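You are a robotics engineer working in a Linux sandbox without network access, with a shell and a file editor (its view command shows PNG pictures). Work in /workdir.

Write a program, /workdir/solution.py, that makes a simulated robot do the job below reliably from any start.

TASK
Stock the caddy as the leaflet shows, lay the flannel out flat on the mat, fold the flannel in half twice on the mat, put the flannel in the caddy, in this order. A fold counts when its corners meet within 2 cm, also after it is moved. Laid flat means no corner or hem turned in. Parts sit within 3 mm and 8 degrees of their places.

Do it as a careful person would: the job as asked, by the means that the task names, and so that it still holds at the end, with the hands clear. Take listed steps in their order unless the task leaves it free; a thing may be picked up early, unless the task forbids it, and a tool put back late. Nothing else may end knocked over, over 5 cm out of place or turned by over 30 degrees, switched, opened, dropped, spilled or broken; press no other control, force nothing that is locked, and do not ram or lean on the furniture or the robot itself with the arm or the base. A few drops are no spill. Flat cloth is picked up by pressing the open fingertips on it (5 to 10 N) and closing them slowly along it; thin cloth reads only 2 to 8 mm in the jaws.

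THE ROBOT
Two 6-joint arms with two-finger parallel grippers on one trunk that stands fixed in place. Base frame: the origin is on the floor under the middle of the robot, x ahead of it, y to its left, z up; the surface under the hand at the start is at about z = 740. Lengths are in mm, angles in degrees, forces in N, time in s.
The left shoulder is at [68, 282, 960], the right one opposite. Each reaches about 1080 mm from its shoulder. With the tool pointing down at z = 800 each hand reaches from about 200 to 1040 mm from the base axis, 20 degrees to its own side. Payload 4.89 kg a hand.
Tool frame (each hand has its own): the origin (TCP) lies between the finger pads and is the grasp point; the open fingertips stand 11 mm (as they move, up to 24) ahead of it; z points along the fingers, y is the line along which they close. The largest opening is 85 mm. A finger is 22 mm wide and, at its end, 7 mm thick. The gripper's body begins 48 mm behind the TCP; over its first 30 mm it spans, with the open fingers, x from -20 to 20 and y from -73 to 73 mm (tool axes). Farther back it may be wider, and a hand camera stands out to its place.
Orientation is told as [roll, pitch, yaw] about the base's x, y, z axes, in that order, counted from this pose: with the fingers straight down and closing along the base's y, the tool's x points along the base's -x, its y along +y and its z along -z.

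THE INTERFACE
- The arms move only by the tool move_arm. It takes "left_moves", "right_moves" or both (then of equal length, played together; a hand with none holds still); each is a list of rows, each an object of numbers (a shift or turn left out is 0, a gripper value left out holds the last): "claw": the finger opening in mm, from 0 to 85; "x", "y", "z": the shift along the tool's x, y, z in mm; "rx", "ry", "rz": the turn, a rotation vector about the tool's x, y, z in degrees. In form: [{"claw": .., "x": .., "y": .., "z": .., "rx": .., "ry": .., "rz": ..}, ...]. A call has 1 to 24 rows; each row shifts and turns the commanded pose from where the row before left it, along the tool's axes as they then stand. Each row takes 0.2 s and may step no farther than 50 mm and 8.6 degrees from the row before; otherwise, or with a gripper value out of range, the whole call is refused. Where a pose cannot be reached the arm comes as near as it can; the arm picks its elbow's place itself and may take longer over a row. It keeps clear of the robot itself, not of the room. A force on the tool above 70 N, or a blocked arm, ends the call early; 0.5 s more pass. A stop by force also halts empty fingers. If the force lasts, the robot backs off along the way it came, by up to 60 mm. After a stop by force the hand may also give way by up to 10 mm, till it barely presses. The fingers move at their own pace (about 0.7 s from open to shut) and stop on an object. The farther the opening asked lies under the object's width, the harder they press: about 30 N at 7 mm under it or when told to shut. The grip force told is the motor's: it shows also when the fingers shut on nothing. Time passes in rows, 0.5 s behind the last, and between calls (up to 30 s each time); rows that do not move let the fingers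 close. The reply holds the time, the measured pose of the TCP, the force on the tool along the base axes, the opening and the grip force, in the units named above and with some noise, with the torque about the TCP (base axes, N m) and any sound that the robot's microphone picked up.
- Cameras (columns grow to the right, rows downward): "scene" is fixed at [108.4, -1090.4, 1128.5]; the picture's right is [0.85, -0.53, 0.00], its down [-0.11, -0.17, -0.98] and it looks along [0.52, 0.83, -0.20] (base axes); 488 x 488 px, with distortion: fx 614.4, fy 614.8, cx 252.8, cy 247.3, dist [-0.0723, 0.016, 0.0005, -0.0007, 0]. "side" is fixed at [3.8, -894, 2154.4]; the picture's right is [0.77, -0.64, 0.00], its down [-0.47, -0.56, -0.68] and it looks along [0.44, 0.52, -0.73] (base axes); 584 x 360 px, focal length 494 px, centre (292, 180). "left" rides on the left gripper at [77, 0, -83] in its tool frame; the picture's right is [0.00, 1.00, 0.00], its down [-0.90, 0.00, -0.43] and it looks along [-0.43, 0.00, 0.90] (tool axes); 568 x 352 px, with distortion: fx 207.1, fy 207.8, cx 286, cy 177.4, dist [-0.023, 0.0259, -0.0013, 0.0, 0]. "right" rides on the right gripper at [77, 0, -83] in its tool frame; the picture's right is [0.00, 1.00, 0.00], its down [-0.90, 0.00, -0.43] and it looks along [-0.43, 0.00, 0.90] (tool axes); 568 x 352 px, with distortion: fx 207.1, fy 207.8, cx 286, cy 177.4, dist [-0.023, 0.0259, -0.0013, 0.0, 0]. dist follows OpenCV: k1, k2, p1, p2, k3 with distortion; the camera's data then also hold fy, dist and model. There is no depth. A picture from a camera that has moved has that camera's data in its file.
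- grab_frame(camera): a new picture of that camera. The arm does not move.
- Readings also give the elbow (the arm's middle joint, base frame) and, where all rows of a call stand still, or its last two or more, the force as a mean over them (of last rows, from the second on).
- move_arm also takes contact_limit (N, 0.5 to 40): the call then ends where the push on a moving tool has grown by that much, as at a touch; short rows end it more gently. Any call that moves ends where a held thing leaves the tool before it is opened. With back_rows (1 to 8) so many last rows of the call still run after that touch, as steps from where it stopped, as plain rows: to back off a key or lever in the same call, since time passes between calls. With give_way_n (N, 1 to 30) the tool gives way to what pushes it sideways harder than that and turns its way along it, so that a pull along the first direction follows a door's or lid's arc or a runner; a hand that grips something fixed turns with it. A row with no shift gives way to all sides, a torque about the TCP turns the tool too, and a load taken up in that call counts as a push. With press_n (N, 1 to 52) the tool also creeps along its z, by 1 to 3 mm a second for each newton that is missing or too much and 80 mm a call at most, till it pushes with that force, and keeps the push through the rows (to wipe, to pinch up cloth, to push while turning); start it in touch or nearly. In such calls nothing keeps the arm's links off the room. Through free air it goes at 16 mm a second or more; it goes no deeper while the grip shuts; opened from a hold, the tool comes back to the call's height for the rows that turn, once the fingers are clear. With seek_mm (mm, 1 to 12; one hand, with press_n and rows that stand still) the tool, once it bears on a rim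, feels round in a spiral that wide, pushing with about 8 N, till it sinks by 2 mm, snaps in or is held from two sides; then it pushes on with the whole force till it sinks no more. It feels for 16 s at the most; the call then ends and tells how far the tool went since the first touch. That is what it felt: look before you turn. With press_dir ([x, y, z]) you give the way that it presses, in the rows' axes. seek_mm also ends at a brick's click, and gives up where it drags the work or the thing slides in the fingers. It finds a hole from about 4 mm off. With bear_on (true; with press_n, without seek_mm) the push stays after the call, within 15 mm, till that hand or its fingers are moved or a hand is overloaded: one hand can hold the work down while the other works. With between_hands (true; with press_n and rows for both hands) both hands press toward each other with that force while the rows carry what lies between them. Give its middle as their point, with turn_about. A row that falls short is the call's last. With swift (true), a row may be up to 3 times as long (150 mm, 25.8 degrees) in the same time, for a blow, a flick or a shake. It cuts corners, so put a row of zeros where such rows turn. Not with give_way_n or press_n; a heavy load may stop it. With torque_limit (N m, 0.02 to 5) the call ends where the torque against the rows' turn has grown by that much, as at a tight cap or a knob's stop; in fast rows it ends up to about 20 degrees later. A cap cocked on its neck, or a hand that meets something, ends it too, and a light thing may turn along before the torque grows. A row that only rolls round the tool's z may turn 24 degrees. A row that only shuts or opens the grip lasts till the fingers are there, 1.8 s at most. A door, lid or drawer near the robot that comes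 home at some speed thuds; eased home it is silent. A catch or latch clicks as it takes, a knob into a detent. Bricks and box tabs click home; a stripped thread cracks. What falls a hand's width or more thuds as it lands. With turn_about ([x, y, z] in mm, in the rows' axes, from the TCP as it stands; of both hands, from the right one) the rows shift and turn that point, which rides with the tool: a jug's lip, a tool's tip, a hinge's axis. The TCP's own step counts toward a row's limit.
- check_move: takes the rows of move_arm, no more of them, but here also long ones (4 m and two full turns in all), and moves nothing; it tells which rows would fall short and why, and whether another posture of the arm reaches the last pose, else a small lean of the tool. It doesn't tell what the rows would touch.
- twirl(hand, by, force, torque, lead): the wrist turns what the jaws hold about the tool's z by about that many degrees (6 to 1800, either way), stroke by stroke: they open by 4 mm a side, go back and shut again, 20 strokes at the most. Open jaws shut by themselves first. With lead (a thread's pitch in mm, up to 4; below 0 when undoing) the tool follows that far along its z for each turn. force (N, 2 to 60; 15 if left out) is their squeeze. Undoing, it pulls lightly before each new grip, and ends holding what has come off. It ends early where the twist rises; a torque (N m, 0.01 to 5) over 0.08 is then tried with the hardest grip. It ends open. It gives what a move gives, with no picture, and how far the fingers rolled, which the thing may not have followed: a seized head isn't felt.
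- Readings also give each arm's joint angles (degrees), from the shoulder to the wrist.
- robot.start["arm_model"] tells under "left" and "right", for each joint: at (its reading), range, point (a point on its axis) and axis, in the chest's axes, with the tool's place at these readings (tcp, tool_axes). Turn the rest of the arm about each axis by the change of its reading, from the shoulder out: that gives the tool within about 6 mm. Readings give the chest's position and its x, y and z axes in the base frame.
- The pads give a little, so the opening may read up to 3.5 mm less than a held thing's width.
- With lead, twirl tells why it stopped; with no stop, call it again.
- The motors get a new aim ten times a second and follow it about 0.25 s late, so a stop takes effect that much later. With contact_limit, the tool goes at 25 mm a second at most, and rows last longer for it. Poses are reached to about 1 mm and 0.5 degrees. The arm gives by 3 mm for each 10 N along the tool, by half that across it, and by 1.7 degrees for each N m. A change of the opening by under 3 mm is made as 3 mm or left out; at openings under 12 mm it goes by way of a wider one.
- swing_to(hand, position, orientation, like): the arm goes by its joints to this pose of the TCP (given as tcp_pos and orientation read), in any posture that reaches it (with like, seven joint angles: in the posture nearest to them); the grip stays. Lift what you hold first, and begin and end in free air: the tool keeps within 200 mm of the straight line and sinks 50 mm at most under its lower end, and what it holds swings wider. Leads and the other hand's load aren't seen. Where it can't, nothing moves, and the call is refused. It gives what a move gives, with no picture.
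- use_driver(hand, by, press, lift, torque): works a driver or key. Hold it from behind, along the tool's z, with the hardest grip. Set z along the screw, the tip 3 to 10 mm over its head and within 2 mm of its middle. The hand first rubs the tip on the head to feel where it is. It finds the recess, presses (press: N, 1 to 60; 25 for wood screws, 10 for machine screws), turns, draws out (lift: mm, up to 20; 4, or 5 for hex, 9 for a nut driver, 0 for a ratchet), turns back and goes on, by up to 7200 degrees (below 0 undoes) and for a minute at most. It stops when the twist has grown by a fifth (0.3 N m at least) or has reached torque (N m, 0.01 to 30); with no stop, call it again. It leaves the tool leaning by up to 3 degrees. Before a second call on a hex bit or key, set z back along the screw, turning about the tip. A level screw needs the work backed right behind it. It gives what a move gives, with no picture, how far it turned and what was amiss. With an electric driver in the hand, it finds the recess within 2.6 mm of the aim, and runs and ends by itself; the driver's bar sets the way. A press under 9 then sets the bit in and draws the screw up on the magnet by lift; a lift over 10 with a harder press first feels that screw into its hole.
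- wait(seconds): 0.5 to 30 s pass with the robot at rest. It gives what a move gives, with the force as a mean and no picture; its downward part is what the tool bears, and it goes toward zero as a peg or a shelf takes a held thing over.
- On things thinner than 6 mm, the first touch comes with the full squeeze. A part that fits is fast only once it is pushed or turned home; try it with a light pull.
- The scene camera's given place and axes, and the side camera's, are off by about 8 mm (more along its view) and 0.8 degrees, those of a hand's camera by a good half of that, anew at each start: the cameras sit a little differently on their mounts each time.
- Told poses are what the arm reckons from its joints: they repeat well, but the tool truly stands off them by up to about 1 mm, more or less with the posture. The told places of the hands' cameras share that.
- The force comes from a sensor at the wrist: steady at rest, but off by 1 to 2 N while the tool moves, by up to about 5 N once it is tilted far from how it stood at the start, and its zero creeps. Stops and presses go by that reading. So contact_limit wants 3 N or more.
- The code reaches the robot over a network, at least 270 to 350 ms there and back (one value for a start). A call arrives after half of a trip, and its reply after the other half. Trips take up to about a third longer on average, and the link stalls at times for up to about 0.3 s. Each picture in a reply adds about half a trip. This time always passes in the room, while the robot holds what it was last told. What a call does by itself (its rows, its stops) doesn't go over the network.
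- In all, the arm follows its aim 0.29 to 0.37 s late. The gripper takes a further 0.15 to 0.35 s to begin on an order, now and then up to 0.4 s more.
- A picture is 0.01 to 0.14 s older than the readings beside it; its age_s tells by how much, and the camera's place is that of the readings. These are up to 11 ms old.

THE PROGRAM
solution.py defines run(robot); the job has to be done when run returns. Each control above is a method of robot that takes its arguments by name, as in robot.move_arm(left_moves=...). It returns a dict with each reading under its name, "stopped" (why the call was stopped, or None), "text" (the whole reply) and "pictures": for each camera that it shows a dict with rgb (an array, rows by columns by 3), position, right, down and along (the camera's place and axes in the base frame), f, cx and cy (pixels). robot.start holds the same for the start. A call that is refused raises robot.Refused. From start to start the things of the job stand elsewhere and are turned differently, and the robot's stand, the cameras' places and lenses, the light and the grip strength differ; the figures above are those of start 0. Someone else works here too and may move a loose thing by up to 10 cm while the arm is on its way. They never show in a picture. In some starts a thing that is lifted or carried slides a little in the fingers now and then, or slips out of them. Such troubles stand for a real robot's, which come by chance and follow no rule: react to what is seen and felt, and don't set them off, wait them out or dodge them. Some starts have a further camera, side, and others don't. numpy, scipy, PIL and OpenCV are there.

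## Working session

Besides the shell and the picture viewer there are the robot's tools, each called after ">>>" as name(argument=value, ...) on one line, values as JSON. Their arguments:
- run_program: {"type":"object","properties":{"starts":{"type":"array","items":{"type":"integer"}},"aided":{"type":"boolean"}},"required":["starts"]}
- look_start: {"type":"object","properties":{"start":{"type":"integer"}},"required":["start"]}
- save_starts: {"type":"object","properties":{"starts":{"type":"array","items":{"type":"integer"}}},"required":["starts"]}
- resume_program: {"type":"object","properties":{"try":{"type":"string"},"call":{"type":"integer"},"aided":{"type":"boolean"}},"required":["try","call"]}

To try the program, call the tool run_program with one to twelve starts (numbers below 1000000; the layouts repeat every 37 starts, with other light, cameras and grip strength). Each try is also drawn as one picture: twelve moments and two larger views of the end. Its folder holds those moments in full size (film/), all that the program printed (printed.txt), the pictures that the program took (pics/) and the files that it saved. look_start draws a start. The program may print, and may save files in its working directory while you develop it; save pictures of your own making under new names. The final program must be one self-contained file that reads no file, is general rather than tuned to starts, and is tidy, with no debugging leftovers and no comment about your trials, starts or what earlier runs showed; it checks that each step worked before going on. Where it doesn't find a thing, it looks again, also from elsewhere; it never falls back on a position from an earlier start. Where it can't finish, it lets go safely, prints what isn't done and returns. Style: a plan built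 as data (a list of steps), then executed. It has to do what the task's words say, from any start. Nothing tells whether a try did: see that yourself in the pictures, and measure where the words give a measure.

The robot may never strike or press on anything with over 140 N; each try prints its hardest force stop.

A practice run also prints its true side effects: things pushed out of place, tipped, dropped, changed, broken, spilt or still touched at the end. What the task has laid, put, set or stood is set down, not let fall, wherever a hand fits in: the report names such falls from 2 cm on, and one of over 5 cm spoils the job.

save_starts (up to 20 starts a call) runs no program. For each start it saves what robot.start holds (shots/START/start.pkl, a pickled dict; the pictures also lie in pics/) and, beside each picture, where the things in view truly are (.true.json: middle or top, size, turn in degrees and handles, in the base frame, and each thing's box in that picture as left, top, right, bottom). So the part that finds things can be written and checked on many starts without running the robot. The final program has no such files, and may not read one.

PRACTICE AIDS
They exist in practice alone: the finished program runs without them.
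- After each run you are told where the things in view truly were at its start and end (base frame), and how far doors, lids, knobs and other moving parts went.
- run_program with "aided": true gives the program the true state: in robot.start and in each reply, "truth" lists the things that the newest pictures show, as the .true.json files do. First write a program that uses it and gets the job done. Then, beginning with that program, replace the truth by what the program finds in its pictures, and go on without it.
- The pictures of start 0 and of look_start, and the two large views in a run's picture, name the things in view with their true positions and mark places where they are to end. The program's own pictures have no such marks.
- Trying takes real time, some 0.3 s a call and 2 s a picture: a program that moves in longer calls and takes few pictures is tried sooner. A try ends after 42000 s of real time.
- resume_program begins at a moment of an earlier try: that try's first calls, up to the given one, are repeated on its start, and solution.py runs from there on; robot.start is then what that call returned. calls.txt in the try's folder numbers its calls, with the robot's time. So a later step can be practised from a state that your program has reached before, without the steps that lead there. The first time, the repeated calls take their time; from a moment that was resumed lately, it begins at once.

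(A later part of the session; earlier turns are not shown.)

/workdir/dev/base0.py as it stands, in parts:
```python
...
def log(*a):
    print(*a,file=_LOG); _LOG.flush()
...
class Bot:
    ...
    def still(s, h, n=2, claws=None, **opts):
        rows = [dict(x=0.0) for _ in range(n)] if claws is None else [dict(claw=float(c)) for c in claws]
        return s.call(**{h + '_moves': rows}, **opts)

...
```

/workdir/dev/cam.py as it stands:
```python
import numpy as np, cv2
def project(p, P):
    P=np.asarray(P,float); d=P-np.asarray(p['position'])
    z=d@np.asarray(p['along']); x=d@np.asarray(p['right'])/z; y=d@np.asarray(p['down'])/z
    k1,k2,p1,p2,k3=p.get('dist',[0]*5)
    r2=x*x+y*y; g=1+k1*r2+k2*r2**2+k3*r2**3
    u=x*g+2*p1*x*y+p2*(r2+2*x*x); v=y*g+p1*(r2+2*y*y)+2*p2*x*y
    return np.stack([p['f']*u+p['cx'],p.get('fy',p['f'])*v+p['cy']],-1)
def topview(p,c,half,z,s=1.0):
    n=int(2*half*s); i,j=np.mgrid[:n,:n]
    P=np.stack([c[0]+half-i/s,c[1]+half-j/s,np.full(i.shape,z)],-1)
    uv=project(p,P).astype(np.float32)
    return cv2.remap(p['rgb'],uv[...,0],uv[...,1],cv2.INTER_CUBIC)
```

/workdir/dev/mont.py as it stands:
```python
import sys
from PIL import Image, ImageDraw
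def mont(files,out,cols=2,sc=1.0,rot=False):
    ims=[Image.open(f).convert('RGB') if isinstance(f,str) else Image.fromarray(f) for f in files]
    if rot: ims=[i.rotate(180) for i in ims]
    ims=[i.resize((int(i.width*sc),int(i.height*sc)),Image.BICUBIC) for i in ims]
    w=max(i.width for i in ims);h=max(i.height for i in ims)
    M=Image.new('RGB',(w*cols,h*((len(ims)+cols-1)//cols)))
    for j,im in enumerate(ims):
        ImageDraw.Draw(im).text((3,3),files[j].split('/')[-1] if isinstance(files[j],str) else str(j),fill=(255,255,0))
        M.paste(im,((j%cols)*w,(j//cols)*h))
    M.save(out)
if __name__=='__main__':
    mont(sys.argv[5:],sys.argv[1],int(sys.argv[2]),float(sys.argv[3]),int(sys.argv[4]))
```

View /workdir/v/a.png

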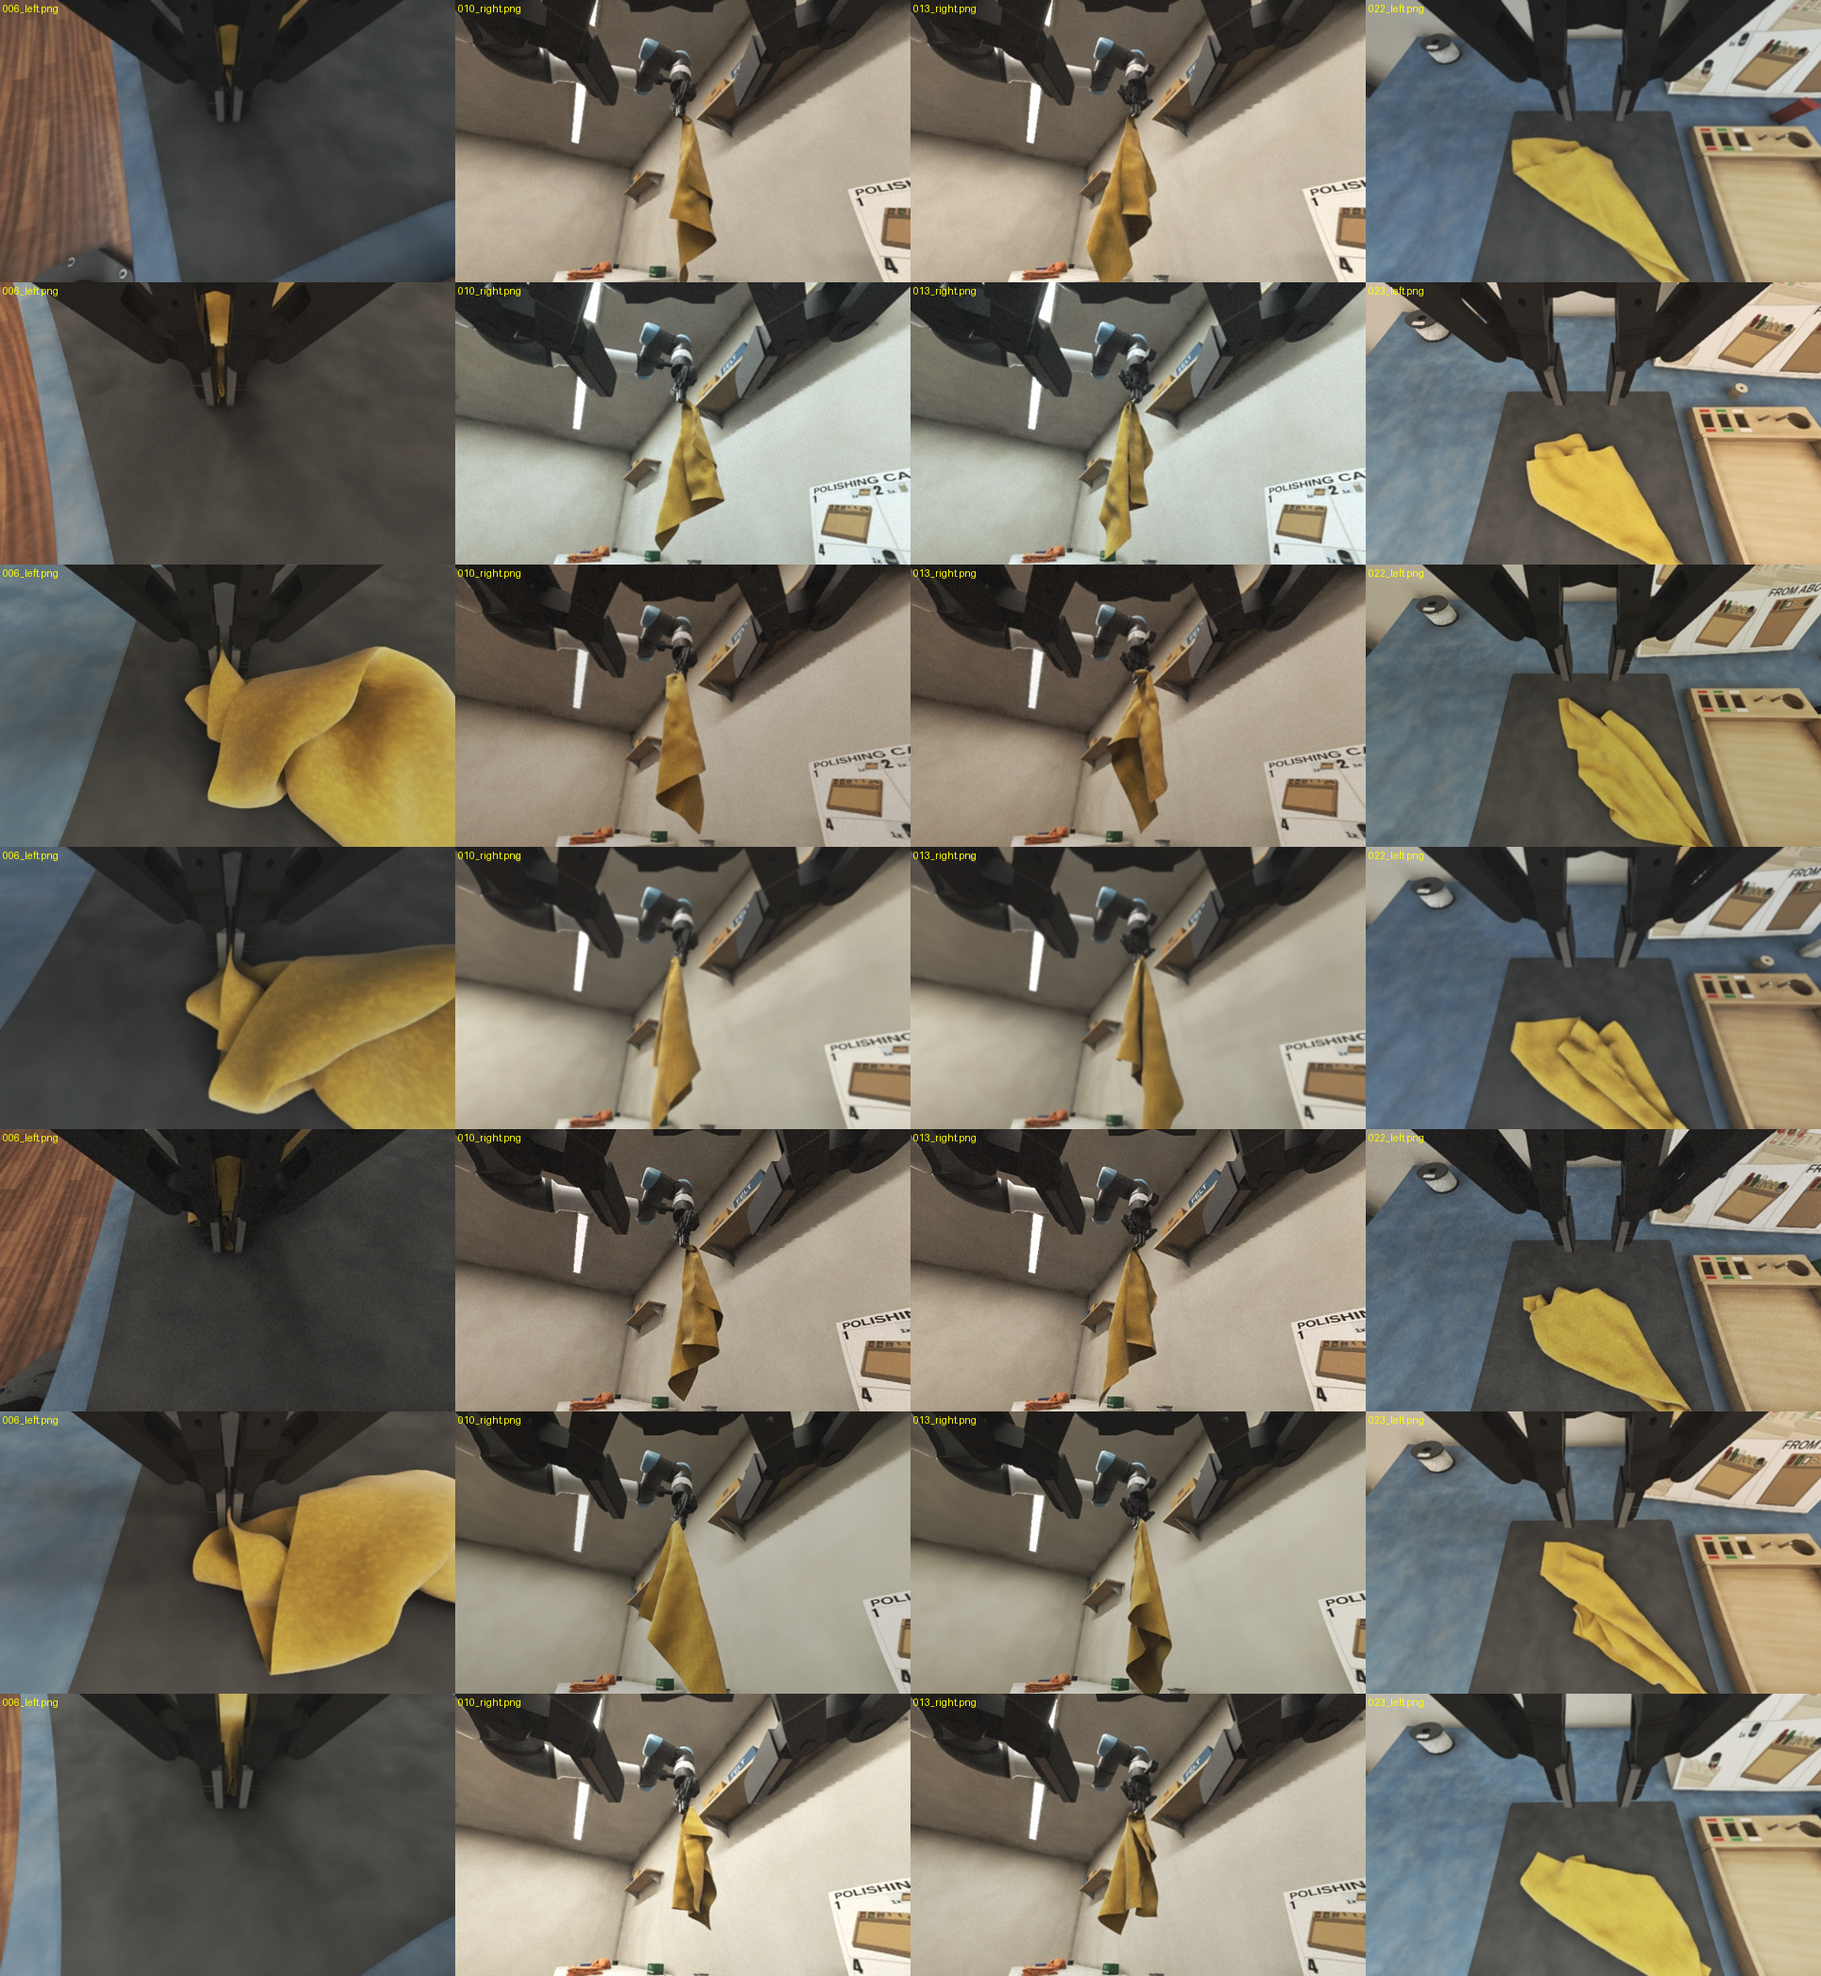

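```bash
cd /workdir/dev; cat > t1.py <<'EOF'
import pickle,json,numpy as np,cv2
from cam import *
def lc(px):
    px=np.asarray(px,float)+4; return np.log(px[...,0]/px[...,1]),np.log(px[...,2]/px[...,1])
for i in range(27):
    d=pickle.load(open(f'../shots/{i}/start.pkl','rb'))
    T={t['name']:t for c in ('scene','left') for t in json.load(open(f'../shots/{i}/pics/000_{c}.true.json'))['things']}
    s=f'{i:2d}'
    p=d['pictures']['left']; im=cv2.GaussianBlur(p['rgb'],(0,0),2)
    m=np.array(T['mat']['top']);c=np.array(T['flannel']['centre'])
    for n,P in (('cl',c),('mat',m+[-165,170,0]),('tab',m+[-100,260,0]),('cad',np.array(T['caddy']['top'])+[-40,40,0])):
        u,v=project(p,P).astype(int)
        if 0<=u<568 and 0<=v<352:
            a,b=lc(im[v,u]); s+=f' {n} {str(im[v,u]):14s}{a:5.2f} {b:5.2f}'
    print(s)
EOF
python3 t1.py
```

```text
 0 cl [155 126  65]  0.20 -0.63 mat [67 69 69]    -0.03  0.00 tab [ 94 114 132] -0.19  0.14 cad [188 164 121]  0.13 -0.30
 1 cl [148 115  53]  0.24 -0.74 mat [62 60 58]     0.03 -0.03 tab [ 92 105 114] -0.13  0.08 cad [192 160 113]  0.18 -0.34
 2 cl [173 139  61]  0.21 -0.79 mat [66 64 58]     0.03 -0.09 tab [ 99 111 115] -0.11  0.03 cad [188 167 117]  0.12 -0.35
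 3 cl [172 155  70]  0.10 -0.76 mat [56 58 57]    -0.03 -0.02 tab [ 81 100 112] -0.20  0.11 cad [166 151 110]  0.09 -0.31
 4 cl [197 178  86]  0.10 -0.70 mat [60 61 60]    -0.02 -0.02 tab [ 90 107 122] -0.17  0.13 cad [177 154 111]  0.14 -0.32Traceback (most recent call last):
  File "/workdir/dev/t1.py", line 10, in <module>
    m=np.array(T['mat']['top']);c=np.array(T['flannel']['centre'])
               ~^^^^^^^
KeyError: 'mat'
```

```bash
cd /workdir/dev; sed -i "s/m=np.array(T\['mat'\]\['top'\])/m=np.array(T['caddy']['top'])+[52,345,-4]/" t1.py; python3 t1.py | cut -c1-140; cat > t2.py <<'EOF'
import numpy as np,cv2,glob
from mont import mont
L=[]
for s in (0,14,2,22):
    f=sorted(glob.glob(f'../runs/006_start{s}/pics/*right.png'))[1]
    im=cv2.imread(f)[...,::-1]; g=cv2.GaussianBlur(im,(0,0),0.8).astype(float)+4
    a=np.log(g[...,0]/g[...,1]);b=np.log(g[...,2]/g[...,1])
    L+=[im.copy(),cv2.applyColorMap(np.clip(a*400+40,0,255).astype(np.uint8),cv2.COLORMAP_JET)[...,::-1],cv2.applyColorMap(np.clip(-b*200,0,255).astype(np.uint8),cv2.COLORMAP_JET)[...,::-1]]
mont([np.ascontiguousarray(x) for x in L],'../v/a.png',3,0.8,1)
EOF
python3 t2.py
```

```text
 0 cl [155 126  65]  0.20 -0.63 mat [67 69 69]    -0.03  0.00 tab [ 94 114 132] -0.19  0.14 cad [188 164 121]  0.13 -0.30
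 1 cl [148 115  53]  0.24 -0.74 mat [62 60 58]     0.03 -0.03 tab [ 92 105 114] -0.13  0.08 cad [192 160 113]  0.18 -0.34
 2 cl [173 139  61]  0.21 -0.79 mat [66 64 58]     0.03 -0.09 tab [ 99 111 115] -0.11  0.03 cad [188 167 117]  0.12 -0.35
 3 cl [172 155  70]  0.10 -0.76 mat [56 58 57]    -0.03 -0.02 tab [ 81 100 112] -0.20  0.11 cad [166 151 110]  0.09 -0.31
 4 cl [197 178  86]  0.10 -0.70 mat [60 61 60]    -0.02 -0.02 tab [ 90 107 122] -0.17  0.13 cad [177 154 111]  0.14 -0.32
 5 cl [149 117  55]  0.23 -0.72 mat [58 60 60]    -0.03  0.00 tab [ 82  96 111] -0.15  0.14 cad [160 134  97]  0.17 -0.31
 6 cl [194 161  70]  0.18 -0.80 mat [77 78 75]    -0.01 -0.04 tab [101 122 134] -0.18  0.09 cad [207 185 134]  0.11 -0.31
 7 cl [197 166  73]  0.17 -0.79 mat [71 70 69]     0.01 -0.01 tab [109 129 144] -0.16  0.11 cad [206 183 141]  0.12 -0.25
 8 cl [198 176  77]  0.12 -0.80 mat [67 66 63]     0.01 -0.04 tab [102 120 134] -0.16  0.11 cad [187 165 119]  0.12 -0.32
 9 cl [196 157  69]  0.22 -0.79 mat [71 70 67]     0.01 -0.04 tab [ 94 109 118] -0.14  0.08 cad [208 179 128]  0.15 -0.33
10 cl [163 140  69]  0.15 -0.68 mat [53 53 51]     0.00 -0.04 tab [ 81  96 108] -0.16  0.11 cad [158 134  93]  0.16 -0.35
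11 cl [170 140  72]  0.19 -0.64 mat [57 55 53]     0.03 -0.03 tab [ 82  92 102] -0.11  0.10 cad [170 140  97]  0.19 -0.35
12 cl [172 149  71]  0.14 -0.71 mat [73 74 72]    -0.01 -0.03 tab [111 131 144] -0.16  0.09 cad [183 169 129]  0.08 -0.26
13 cl [187 159  70]  0.16 -0.79 mat [61 60 56]     0.02 -0.06 tab [ 85  97 104] -0.13  0.07 cad [178 152 105]  0.15 -0.36
14 cl [167 127  58]  0.27 -0.75 mat [67 64 58]     0.04 -0.09 tab [ 97 109 117] -0.11  0.07 cad [194 160 111]  0.19 -0.35
15 cl [185 160  72]  0.14 -0.77 mat [65 65 65]     0.00  0.00 tab [ 98 120 137] -0.20  0.13 cad [182 162 126]  0.11 -0.24
16 cl [164 119  53]  0.31 -0.77 mat [66 60 55]     0.09 -0.08 tab [84 88 90]    -0.04  0.02 cad [185 144  96]  0.24 -0.39
17 cl [192 175  88]  0.09 -0.67 mat [61 65 67]    -0.06  0.03 tab [ 88 111 136] -0.22  0.20 cad [183 168 129]  0.08 -0.26
18 cl [142 112  49]  0.23 -0.78 mat [63 61 57]     0.03 -0.06 tab [ 93 109 115] -0.15  0.05 cad [164 145 106]  0.12 -0.30
19 cl [199 181  83]  0.09 -0.75 mat [67 69 68]    -0.03 -0.01 tab [104 129 149] -0.21  0.14 cad [194 178 139]  0.08 -0.24
20 cl [198 160  67]  0.21 -0.84 mat [69 65 60]     0.06 -0.08 tab [108 121 128] -0.11  0.05 cad [210 180 131]  0.15 -0.31
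21 cl [189 166  75]  0.13 -0.77 mat [57 58 56]    -0.02 -0.03 tab [ 85 101 113] -0.17  0.11 cad [168 144 101]  0.15 -0.34
22 cl [187 166  76]  0.12 -0.75 mat [62 62 60]     0.00 -0.03 tab [ 96 113 125] -0.16  0.10 cad [181 163 122]  0.10 -0.28
23 cl [144 114  54]  0.23 -0.71 mat [60 61 62]    -0.02  0.02 tab [ 80  94 108] -0.15  0.13 cad [166 142 105]  0.15 -0.29
24 cl [213 168  74]  0.23 -0.79 mat [70 66 60]     0.06 -0.09 tab [105 113 118] -0.07  0.04 cad [206 163 109]  0.23 -0.39
25 cl [133 111  51]  0.18 -0.74 mat [55 56 51]    -0.02 -0.09 tab [ 80  95 101] -0.16  0.06 cad [165 143  96]  0.14 -0.39
26 cl [136 103  52]  0.27 -0.65 mat [66 63 62]     0.04 -0.02 tab [ 93 103 114] -0.10  0.10 cad [186 148 105]  0.22 -0.33
```

View /workdir/v/a.png

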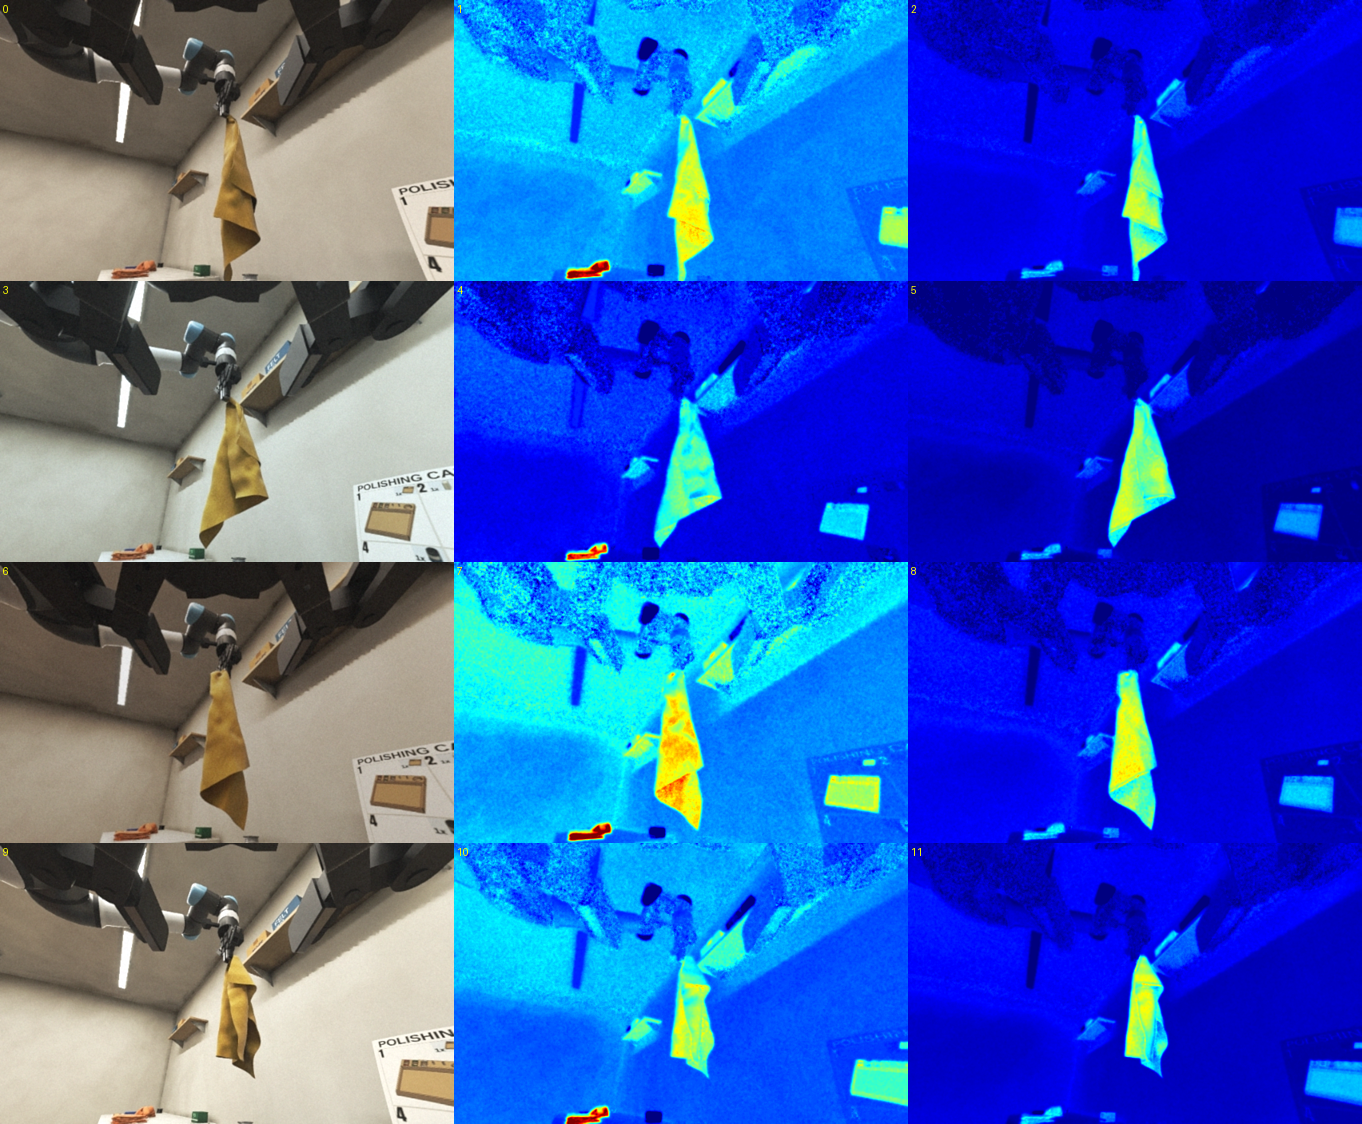

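```bash
mkdir -p /workdir/src; cd /workdir; cat > src/a_core.py <<'EOF'
"""Stock the polishing caddy, then spread the flannel, fold it twice and put it in the caddy.

Lengths are in mm, angles in degrees, places in the base frame. A hand's pose is the vector
[x, y, z, lean_x, lean_y, yaw]: the tool is turned by yaw about the vertical and then leant, so
that the fingers point toward (lean_x, lean_y) by as many degrees as that vector is long.
"""
import itertools
import pickle, time  #D

import cv2
import numpy as np
from scipy import ndimage, optimize
from scipy.spatial.transform import Rotation

HANDS = ("left", "right")
UP = np.array([0.0, 0.0, 1.0])
TOOL_DOWN = np.diag([-1.0, 1.0, -1.0])
_LOG = open("log.txt", "w")  #D
_PICS = []  #D
np.set_printoptions(precision=1, suppress=True, linewidth=200)  #D
def log(*a):  #D
    print(*[round(float(x), 2) if isinstance(x, (float, np.floating)) else x for x in a], file=_LOG); _LOG.flush()  #D


class Failed(Exception):
    """A step could not be done."""


# ---------------------------------------------------------------- geometry

def heading(angle):
    return np.array([np.cos(np.radians(angle)), np.sin(np.radians(angle))])


def bearing(vector):
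    return float(np.degrees(np.arctan2(vector[1], vector[0])))


def wrap(angle, period=360.0):
    return (angle + period / 2) % period - period / 2


def norm(vector):
    return np.linalg.norm(vector, axis=-1)


def unit(vector):
    return np.asarray(vector, float) / max(norm(vector), 1e-9)


def across(vector):
    """The plane vector turned a quarter turn to the left."""
    return np.array([-vector[1], vector[0]])


def at_height(point, z):
    return np.array([point[0], point[1], z], float)


def pose(point, yaw=0.0, lean=(0.0, 0.0)):
    return np.array([*point[:3], *lean, yaw], float)


def shifted(q, offset):
    return q + np.array([*offset, 0.0, 0.0, 0.0])


def lean_matrix(lean):
    return Rotation.from_rotvec([lean[1], -lean[0], 0.0], degrees=True).as_matrix()


def tool_axes(q):
    return lean_matrix(q[3:5]) @ Rotation.from_euler("z", q[5], degrees=True).as_matrix() @ TOOL_DOWN


def tip_ahead(opening):
    """How far the fingertips stand ahead of the TCP; the linkage swings them forward as they shut."""
    return np.sqrt(57.15 ** 2 - (opening / 2 - 5.1) ** 2) - 32.8


# ---------------------------------------------------------------- the arms

SIDE = {"left": 1.0, "right": -1.0}
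UPPER_ARM, FOREARM, WRIST_SIDE, WRIST_AHEAD, WRIST_TO_TCP = 425.0, 392.0, 134.0, 100.0, 242.0


def shoulder(hand):
    return np.array([60.0, 420.0 * SIDE[hand], 960.0])


class Posture:
    """Where the joints of an arm lie for a pose of its hand."""

    def __init__(self, hand, q):
        axes, base, side = tool_axes(q), shoulder(hand), SIDE[hand]
        self.wrist = q[:3] - WRIST_TO_TCP * axes[:, 2]
        flat = (self.wrist - base)[:2]
        self.azimuth = bearing(flat) + side * np.degrees(np.arcsin(min(1.0, WRIST_SIDE / norm(flat))))
        ahead, normal = at_height(heading(self.azimuth), 0), at_height(heading(self.azimuth + 90), 0)
        link = np.cross(axes[:, 2], normal)
        self.regular = norm(link)
        link = unit(link)
        self.inner_wrist = self.wrist - WRIST_AHEAD * link
        self.forearm_end = self.inner_wrist + side * WRIST_SIDE * normal
        out, rise = (self.forearm_end - base) @ ahead, self.forearm_end[2] - base[2]
        span = np.hypot(out, rise)
        self.spare = min(UPPER_ARM + FOREARM - span, span - 200.0)
        cosine = (UPPER_ARM ** 2 + span ** 2 - FOREARM ** 2) / (2 * UPPER_ARM * span)
        lift = np.arctan2(rise, out) + np.arccos(np.clip(cosine, -1, 1))
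        self.elbow = base + UPPER_ARM * (np.cos(lift) * ahead + np.sin(lift) * UP)
        self.roll = np.degrees(np.arctan2(np.cross(-link, axes[:, 0]) @ axes[:, 2], -link @ axes[:, 0]))
        self.roll += 360 * np.round((self.azimuth - q[5] - self.roll) / 360)

    def fine(self, spare=10.0):
        return self.spare >= spare and abs(self.roll) <= 170 and self.regular > 0.3


def leant_to_reach(hand, point, yaw, toward=None, least=0.0, most=80.0):
    """The pose at this point with the smallest lean (outward, or along the bearing toward) that the arm reaches."""
    if toward is None:
        toward = bearing(point - shoulder(hand))
    for tilt in np.arange(least, most + 0.1, 2.0):
        q = pose(point, yaw, tilt * heading(toward))
        if Posture(hand, q).spare >= 10:
            break
    return q


# ---------------------------------------------------------------- pictures

class View:
    """A picture together with the place and the lens of its camera."""

    def __init__(self, data):
        self.rgb = data["rgb"]
        self.position = np.array(data["position"], float)
        self.axes = Rotation.from_matrix(np.column_stack([data["right"], data["down"], data["along"]])).as_matrix()
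        self.lens = np.array([[data["f"], 0, data["cx"]], [0, data.get("fy", data["f"]), data["cy"]], [0, 0, 1]], float)
        self.dist = np.array(data.get("dist", np.zeros(5)), float)

    def project(self, points):
        """Pixels of the points; far outside the picture for those that the camera cannot see."""
        local = (np.asarray(points, float) - self.position) @ self.axes
        depth = np.maximum(local[..., 2], 1e-3)
        x, y = local[..., 0] / depth, local[..., 1] / depth
        r2 = np.minimum(x * x + y * y, 4.0)
        k1, k2, p1, p2, k3 = self.dist
        gain = 1 + r2 * (k1 + r2 * (k2 + r2 * k3))
        u = x * gain + 2 * p1 * x * y + p2 * (r2 + 2 * x * x)
        v = y * gain + p1 * (r2 + 2 * y * y) + 2 * p2 * x * y
        pixels = np.stack([u, v], -1) * self.lens.diagonal()[:2] + self.lens[:2, 2]
        return np.where(r2[..., None] < 4.0, pixels, -1000.0)

    def rays(self, pixels):
        pixels = np.asarray(pixels, float)
        ideal = cv2.undistortPoints(pixels.reshape(-1, 1, 2), self.lens, self.dist).reshape(-1, 2)
        rays = np.column_stack([ideal, np.ones(len(ideal))]) @ self.axes.T
        return (rays / norm(rays)[:, None]).reshape(*pixels.shape[:-1], 3)

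    def on_plane(self, pixels, point, normal=UP):
        rays = self.rays(pixels)
        return self.position + rays * (((point - self.position) @ normal) / (rays @ normal))[..., None]

    def sample(self, image, points, outside=0.0):
        """The image's values at the pixels where a two-dimensional array of points appears."""
        pixels = self.project(points).astype(np.float32)
        return cv2.remap(image.astype(np.float32), pixels[..., 0], pixels[..., 1], cv2.INTER_LINEAR,
                         borderMode=cv2.BORDER_CONSTANT, borderValue=(outside,) * 3)


def triangulate(views, points):
    """The place where the lines of sight through one point per view meet, and the widest miss."""
    rejections = [np.eye(3) - np.outer(d, d) for d in (unit(p - v.position) for v, p in zip(views, points))]
    place = np.linalg.solve(sum(rejections), sum(r @ v.position for r, v in zip(rejections, views)))
    return place, max(norm(r @ (place - v.position)) for r, v in zip(rejections, views))


# ---------------------------------------------------------------- the robot

class Rig:
    """The robot, driven by poses in the base frame."""

    def __init__(self, robot):
        self.robot = robot
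        self.reading = robot.start
        self.aim = {hand: self.pose(hand) for hand in HANDS}

    def pose(self, hand):
        axes = Rotation.from_euler("xyz", self.reading[hand + "_orientation"], degrees=True).as_matrix() @ TOOL_DOWN
        lean = unit(axes[:2, 2]) * np.degrees(np.arccos(np.clip(-axes[2, 2], -1, 1)))
        q = pose(self.reading[hand + "_tcp_pos"], bearing((lean_matrix(lean).T @ axes @ TOOL_DOWN)[:, 0]), lean)
        roll = -SIDE[hand] * self.reading[hand + "_joint angles"][6]
        q[5] += 360 * np.round((Posture(hand, q).roll - roll) / 360)
        return q

    def opening(self, hand):
        return self.reading[hand + "_opening"]

    def force(self, hand):
        return np.array(self.reading[hand + "_ft_force"], float)

    def send(self, rows, **options):
        """One call of move_arm; returns why it was stopped, or None."""
        t0 = time.time()  #D
        self.reading = self.robot.move_arm(**{hand + "_moves": moves for hand, moves in rows.items()}, **options)
        log("   t", self.reading["t"], "w", round(time.time() - t0), "n", len(list(rows.values())[0]), options or "", (self.reading["stopped"] or "")[:150], *[f"{h[0].upper()} {self.pose(h)} F{self.force(h)} o{self.opening(h)} g{self.reading[h + '_grasp_force']}" for h in rows])  #D
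        return self.reading["stopped"]

    def move(self, paths, step=45.0, turn=8.0, claw=None, **options):
        """Lead the hands together through their lists of poses; returns why they were stopped, or None."""
        paths = {hand: np.vstack([self.aim[hand], path]) for hand, path in paths.items()}
        legs = np.array([np.diff(path, axis=0) for path in paths.values()])
        counts = np.maximum(norm(legs[..., :3]) / step, norm(legs[..., 3:]) / turn).max(axis=0)
        counts = np.maximum(np.ceil(counts - 1e-6), 1).astype(int)
        marks = np.concatenate([[0]] + [leg + np.arange(1, n + 1) / n for leg, n in enumerate(counts)])
        rows = {}
        for hand, path in paths.items():
            poses = np.column_stack([np.interp(marks, np.arange(len(path)), column) for column in path.T])
            rows[hand] = [row_between(a, b) for a, b in zip(poses, poses[1:])]
            if claw and hand in claw:
                rows[hand][0]["claw"] = float(claw[hand])
        calls = int(np.ceil((len(marks) - 1) / 24))
        size = int(np.ceil((len(marks) - 1) / calls))
        for first in range(0, len(marks) - 1, size):
            stopped = self.send({hand: moves[first:first + size] for hand, moves in rows.items()}, **options)
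            if stopped:
                break
        for hand, path in paths.items():
            now = self.pose(hand)
            astray = norm((now - path[-1])[:3]) > 5 or norm((now - path[-1])[3:]) > 2
            if astray and not stopped: log("   ASTRAY", hand, path[-1], [l for l in self.reading["text"].split("\n") if ":" not in l[:25]])  #D
            self.aim[hand] = now if stopped or astray or "press_n" in options else path[-1]
        return stopped

    def grip(self, openings, **options):
        """Take the jaws through their lists of openings while the arms stand still."""
        stopped = self.send({hand: [{"claw": float(w)} for w in widths] for hand, widths in openings.items()}, **options)
        if stopped or options:
            self.aim.update({hand: self.pose(hand) for hand in openings})
        return stopped

    def look(self, camera):
        reply = self.robot.grab_frame(camera=camera)
        view = View(reply["pictures"][camera])
        view.index = len(_PICS); _PICS.append(dict(reply["pictures"][camera], cam=camera, truth=reply.get("truth"), reading={k: v for k, v in self.reading.items() if k.startswith(HANDS) or k == "t"}))  #D
        fl = [t for t in reply.get("truth") or [] if t["name"] == "flannel"]  #D
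        log("   pic", view.index, camera, *([np.array(fl[0]["own_corners"]).astype(int).tolist(), fl[0]["top_z"], fl[0]["lies_open"]] if fl else []))  #D
        return view


def row_between(a, b):
    axes = tool_axes(a)
    turn = Rotation.from_matrix(axes.T @ tool_axes(b)).as_rotvec(degrees=True)
    return dict(zip(("x", "y", "z", "rx", "ry", "rz"), map(float, [*axes.T @ (b - a)[:3], *turn])))
EOF
cat > dev/t3.py <<'EOF'
import sys; sys.path.insert(0,'/workdir/src')
from a_core import *
import glob
class R: pass
for f in ['../runs/003_start0/log.pkl','../runs/006_start0/log.pkl']:
  for d in pickle.load(open(f,'rb')):
    r=R(); r.start=d; g=Rig(r)
    for h in HANDS:
        q=g.pose(h); P=Posture(h,q)
        if h==d['cam']: print(h,q,'elbow err',P.elbow-d[h+'_elbow'],'roll',round(P.roll,1),d[h+'_joint angles'][6],'spare',round(P.spare,1),d[h+'_joint angles'][3])
EOF
cd dev; python3 t3.py
```

```text
right [731.  -39.8 985.6  49.7  -0.1  -0. ] elbow err [ 3.1 -6.8  0.1] roll 17.2 17.2 spare 271.5 96.3
right [860.6 -40.  948.   65.    0.2  -0. ] elbow err [ 2.1 -7.1  0.2] roll 9.8 9.9 spare 180.8 77.8
right [921.   19.9 974.8  65.1  -0.4  -0.1] elbow err [ 3.1 -5.8 -0.5] roll 10.8 10.8 spare 95.0 55.9
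right [ 921.6 -100.   975.9   65.     0.4    0.2] elbow err [ 2.1 -6.1  0.2] roll 6.7 6.7 spare 155.5 71.9
right [921.6  21.2 895.8  65.    0.2   0.2] elbow err [ 3.3 -5.9 -0.7] roll 10.9 10.9 spare 93.6 55.5
right [ 920.4 -100.1  896.1   65.1   -0.2   -0.3] elbow err [ 2.4 -6.5  0.4] roll 7.0 7.0 spare 154.5 71.7
right [899.9 -43.4 876.2   2.5  -0.   -0.1] elbow err [ 2.5 -6.6 -1. ] roll 16.0 16.1 spare 1.3 6.9
right [898.5 -35.1 867.6   2.5  -0.   -0.1] elbow err [ 1.8 -7.3 -0.3] roll 16.6 16.6 spare 0.7 5.0
right [900.9 -89.7 826.7  -0.1   0.4  -0.1] elbow err [ 1.4 -6.9 -0.9] roll 12.9 12.9 spare 16.4 23.1
right [831.1 -90.8 825.9   0.2  -0.3   0.4] elbow err [ 1.2 -6.9  0.5] roll 13.6 13.7 spare 81.7 51.6
right [ 831.2 -289.7  945.7   -0.2    0.1   -0.1] elbow err [ 0.6 -7.6  0.2] roll -0.2 -0.2 spare 108.0 59.6
right [ 731.2 -290.3  856.    -0.1    0.    -0.1] elbow err [-0.  -7.5  0.1] roll -0.3 -0.2 spare 229.7 88.1
left [747.9 316.8 862.6  -0.1   0.    0. ] elbow err [-0.7  7.1  0.1] roll 2.6 -2.6 spare 216.3 85.4
left [654.5 215.  771.9   0.1  -0.3  70.3] elbow err [ 1.2  7.1 -0.1] roll -76.9 76.9 spare 300.7 101.7
left [654.6 215.1 766.    0.2   0.   70. ] elbow err [ 0.9  7.4 -0.1] roll -76.7 76.7 spare 301.2 101.8
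right [599.5  -0.7 950.2  50.4  86.2  59.5] elbow err [ 1.6 -7.  -0.6] roll 11.4 11.3 spare 298.8 104.9
right [599.4  -0.5 950.4  50.4  86.1  59.4] elbow err [ 1.4 -6.8 -0.4] roll 11.4 11.4 spare 298.7 104.8
left [632.7 155.4 775.7  -0.2   0.1  44.9] elbow err [1.3 6.7 0.3] roll -57.4 57.4 spare 296.3 100.9
```

```bash
cd /workdir; cat > src/c_see.py <<'EOF'


# ---------------------------------------------------------------- seeing the flannel

CLOTH = 300.0


def cloth_mask(view):
    """The pixels that show the yellow flannel."""
    rgb = cv2.GaussianBlur(view.rgb.astype(np.float32), (0, 0), 0.7)
    red, green, blue = np.moveaxis(np.log(rgb + 4), -1, 0)
    amount = (rgb[..., 0] + rgb[..., 1]) / 2 - rgb[..., 2]
    mask = ((green - blue) - 0.6 * np.abs(red - green) > 0.38) & (amount > 12)
    inner = ndimage.binary_erosion(mask, iterations=2)
    return inner | (mask & (amount > 0.45 * ndimage.maximum_filter(amount, 5)))


class Sheet:
    """A plane with a grid of 1 mm cells, onto which pictures are cast."""

    def __init__(self, middle, first, second, half):
        self.middle, self.basis, self.half = np.array(middle, float), np.array([first, second], float), half
        self.points = self.place(np.stack(np.meshgrid(*[np.arange(2 * half + 1)] * 2), -1))

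    def place(self, cells):
        return self.middle + (np.asarray(cells, float) - self.half) @ self.basis

    def outline(self, cover):
        """The edge, point by point, of the largest patch where cover is above one half; None if there is none."""
        patch = cv2.morphologyEx((cover > 0.5).astype(np.uint8), cv2.MORPH_OPEN, np.ones((3, 3)))
        contours = cv2.findContours(patch, cv2.RETR_EXTERNAL, cv2.CHAIN_APPROX_NONE)[0]
        best = max(contours, key=cv2.contourArea, default=None)
        return None if best is None or cv2.contourArea(best) < 1500 else self.place(best[:, 0])


def lying_outline(views, middle, half=320):
    """The outline of the flannel on the level plane through middle, as far as all the views agree on it."""
    sheet = Sheet(middle, (1, 0, 0), (0, 1, 0), half)
    return sheet.outline(np.min([v.sample(cloth_mask(v), sheet.points, 1.0 if len(views) > 1 else 0.0) for v in views], axis=0))


def hanging_outline(view, top):
    """The outline of the flannel that hangs from top, on the upright plane that faces the camera."""
    sideways = at_height(across(unit((top - view.position)[:2])), 0)
    sheet = Sheet(top - 230 * UP, sideways, UP, 240)
    cover = view.sample(cloth_mask(view), sheet.points)
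    cover[:, :80] = cover[:, -80:] = 0
    return sheet.outline(cover), sideways


def extreme(points, direction, band=2.0):
    reach = points @ direction
    return points[reach > reach.max() - band].mean(axis=0)
EOF
cat > dev/exp1.py <<'EOF'


def truth_of(rig, cam="scene"):
    rig.look(cam)
    fl = [t for t in _PICS[-1]["truth"] if t["name"] == "flannel"]
    return np.array(fl[0]["own_corners"]) if fl else None


def overview(rig, mat):
    q = leant_to_reach("left", mat + [-10, 0, 340], 0.0)
    rig.move({"left": [q]}, claw={"left": 85})
    return rig.look("left")


def pinch(rig, hand, point, yaw, width, level, toward=None):
    q = leant_to_reach(hand, at_height(point, level + 30), yaw, toward)
    ahead = tool_axes(q)[:, 2]
    q[:3] = at_height(point, level + 6) - tip_ahead(width) * ahead
    rig.move({hand: [shifted(q, 70 * UP), q]}, step=40, claw={hand: width})
    rig.look(hand)
    rig.grip({hand: [width] * 4 + [width / 2, 0, 0]}, press_n=7, press_dir=list(-tool_axes(q)[2]))
    rig.look(hand)


def pick_heap(rig, mat):
    edge = lying_outline([overview(rig, mat)], mat + 4 * UP)[:, :2]
    middle = edge.mean(axis=0)
    tip = edge[np.argmax(norm(edge - middle))]
    near = edge[norm(edge - tip) < 35]
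    inward = unit(near.mean(axis=0) - tip)
    log("heap tip", tip, inward)
    pinch(rig, "left", tip + 16 * inward, wrap(bearing(inward), 180), 50, mat[2])


def side_pose(point, azimuth, back, tilt):
    return pose(point - back * at_height(heading(azimuth), 0), azimuth, tilt * heading(azimuth))


def fingertips(rig, hand):
    q = rig.pose(hand)
    return q[:3] + 18 * tool_axes(q)[:, 2]


def take_lowest(rig, hand, holder):
    top = fingertips(rig, holder)
    az = bearing(top - shoulder(hand))
    rig.move({hand: [side_pose(at_height(top, 1000), az, 200, 72)]}, claw={hand: 85})
    view = rig.look(hand)
    low = extreme(hanging_outline(view, top)[0], -UP)
    log("rough low", low)
    views, tips, grips = [], [], []
    for off in (-60, 60):
        rig.move({hand: [side_pose(low + 55 * UP + off * at_height(heading(az + 90), 0), az, 140, 72)]})
        view = rig.look(hand)
        edge, _ = hanging_outline(view, top)
        tip = extreme(edge, -UP)
        views.append(view), tips.append(tip)
        grips.append(edge[(np.abs(edge[:, 2] - tip[2] - 14) < 1) & (norm(edge - tip) < 60)].mean(axis=0))
    tip, miss = triangulate(views, tips)
    grip, miss2 = triangulate(views, grips)
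    log("tip", tip, miss, "grip", grip, miss2, "length", norm(tip - top))
    q = side_pose(grip, az, 0, 72)
    q = shifted(q, -8 * tool_axes(q)[:, 2])
    rig.move({hand: [shifted(q, -70 * tool_axes(q)[:, 2]), q]}, step=30, claw={hand: 65})
    rig.look(hand)
    rig.grip({hand: [0]})
    rig.look(hand)
    return norm(grip - top)


def take_shoulder(rig, hand, holder):
    top = fingertips(rig, holder)
    views, tips = [], []
    for az in (-100, -78, -56):
        rig.move({hand: [side_pose(top - 250 * UP, az, 170, 66)]}, claw={hand: 85})
        view = rig.look(hand)
        edge, sideways = hanging_outline(view, top)
        depth = top[2] - edge[:, 2]
        tip = extreme(edge[(depth > 200) & (depth < 365)], -sideways - 0.05 * UP, 1.5)
        log("view", az, "length", depth.max(), "tip", tip, "out", (top - tip) @ sideways)
        views.append(view), tips.append(tip)
    a, b = triangulate(views[:2], tips[:2]), triangulate(views[1:], tips[1:])
    log("pairs", a, b)
    tip = min(a, b, key=lambda r: r[1])[0]
    az = float(np.clip(bearing(top - tip), -50, 20))
    q = side_pose(tip + 13 * UP, az, 2, 66)
    rig.move({hand: [side_pose(tip + 50 * UP, (az - 56) / 2, 150, 66), shifted(q, -70 * tool_axes(q)[:, 2]), q]}, step=35, claw={hand: 50})
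    rig.look(hand)
    rig.grip({hand: [0]})
    rig.look(hand)
    return norm(fingertips(rig, hand) - top)


def held_pose(hand, point, yaw, least=0.0):
    """Pose with the fingertips at the point."""
    for tilt in np.arange(least, 82, 2.0):
        q = pose(point, yaw, tilt * heading(bearing(point - shoulder(hand))))
        q = shifted(q, -18 * tool_axes(q)[:, 2])
        if Posture(hand, q).spare >= 10:
            break
    return q


def lay(rig, mat, span, depth, end_z):
    corner = mat + [-188 + 22, -198 + 22, 0]
    x0 = min(corner[0] + depth + 25, 60 + np.sqrt(1065 ** 2 - (corner[1] + 420) ** 2))
    def both(x, z):
        p = np.array([x, corner[1], mat[2] + z])
        return held_pose("right", p, 50.0), held_pose("left", p + [0, span, 0], -50.0)
    r, l = both(x0 - 130, depth + 40)
    rig.move({"right": [r], "left": [l]}, step=40)
    truth_of(rig)
    way = [both(x0, depth + 15), both(x0 - 80, depth - 85), both(corner[0] + 30, 50), both(corner[0], end_z)]
    rig.move({"right": [w[0] for w in way], "left": [w[1] for w in way]}, step=45)


def run(robot):
    try:
        job(robot)
    finally:
        pickle.dump(_PICS, open("pics.pkl", "wb"))


def job(robot):
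    rig = Rig(robot)
    T = {t["name"]: t for t in robot.start["truth"]}
    mat = np.array(T["caddy"]["top"]) + [52, 345, -4]
    hang = mat + [-188 + 90, -198 + 70, 0]
    pick_heap(rig, mat)
    rig.move({"left": [shifted(rig.aim["left"], 200 * UP), held_pose("left", at_height(hang, 1275), 0.0)]})
    if rig.opening("left") < 0.6: return
    length = take_lowest(rig, "right", "left")
    truth_of(rig)
    az = bearing(hang - shoulder("right"))
    if rig.opening("right") < 0.6: return
    rig.move({"right": [held_pose("right", at_height(hang, 1080), az, 40), held_pose("right", at_height(hang, 1255), az, 30)],
              "left": [held_pose("left", at_height(hang, 1130) + [0, 0.72 * length, 0], -45.0), held_pose("left", at_height(hang, 1255 - 0.5 * length) + [0, 0.6 * length, 0], -45.0)]})
    truth_of(rig)
    rig.grip({"left": [50]})
    rig.move({"left": [shifted(rig.aim["left"], (0, 60, 40))]})
    span = take_shoulder(rig, "left", "right")
    log("span", span)
    truth_of(rig)
    if rig.opening("left") < 0.6: return
    rig.move({"right": [held_pose("right", at_height(hang, 1130), az, 30)], "left": [held_pose("left", at_height(hang, 1100) + [0, span - 40, 0], -50.0)]})
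    lay(rig, mat, span - 6, 290, 25)
    rig.grip({"left": [40]})
    rig.move({"left": [shifted(rig.aim["left"], (-20, 20, 60))]})
    overview(rig, mat)
    cs = np.array([t for t in _PICS[-1]["truth"] if t["name"] == "flannel"][0]["own_corners"])
    k = np.argmin(norm(cs - fingertips(rig, "right")))
    d = max((k + 1) % 4, (k - 1) % 4, key=lambda i: cs[i][0])
    side = unit((cs[k] - cs[d])[:2])
    inward = unit(side - across(side))
    log("D", cs[d], inward)
    pinch(rig, "left", cs[d][:2] + 20 * inward, wrap(bearing(inward) + 20, 180) - 20, 50, mat[2])
    c = fingertips(rig, "right")
    rig.move({"right": [held_pose("right", c + [30, 0, 170], 50.0), held_pose("right", c + [60, 0, 320], 50.0)],
              "left": [held_pose("left", c + [230, 130, 170], rig.aim["left"][5]), held_pose("left", c + [60, 255, 320], -50.0)]})
    if rig.opening("left") < 0.6: return
    lay(rig, mat, 272, 290, 9)
    rig.look("left"), rig.look("right")
    rig.grip({"left": [40], "right": [40]})
    rig.move({"left": [shifted(rig.aim["left"], (-20, 20, 60))], "right": [shifted(rig.aim["right"], (-20, -20, 80))]})
    overview(rig, mat)
EOF
cat > dev/build.sh <<'EOF'
#!/bin/bash
cd /workdir; cat "$@" > solution.py; python3 -m py_compile solution.py && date
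EOF
chmod +x dev/build.sh; dev/build.sh src/a_core.py src/c_see.py dev/exp1.py
```

```text
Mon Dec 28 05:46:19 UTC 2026
```

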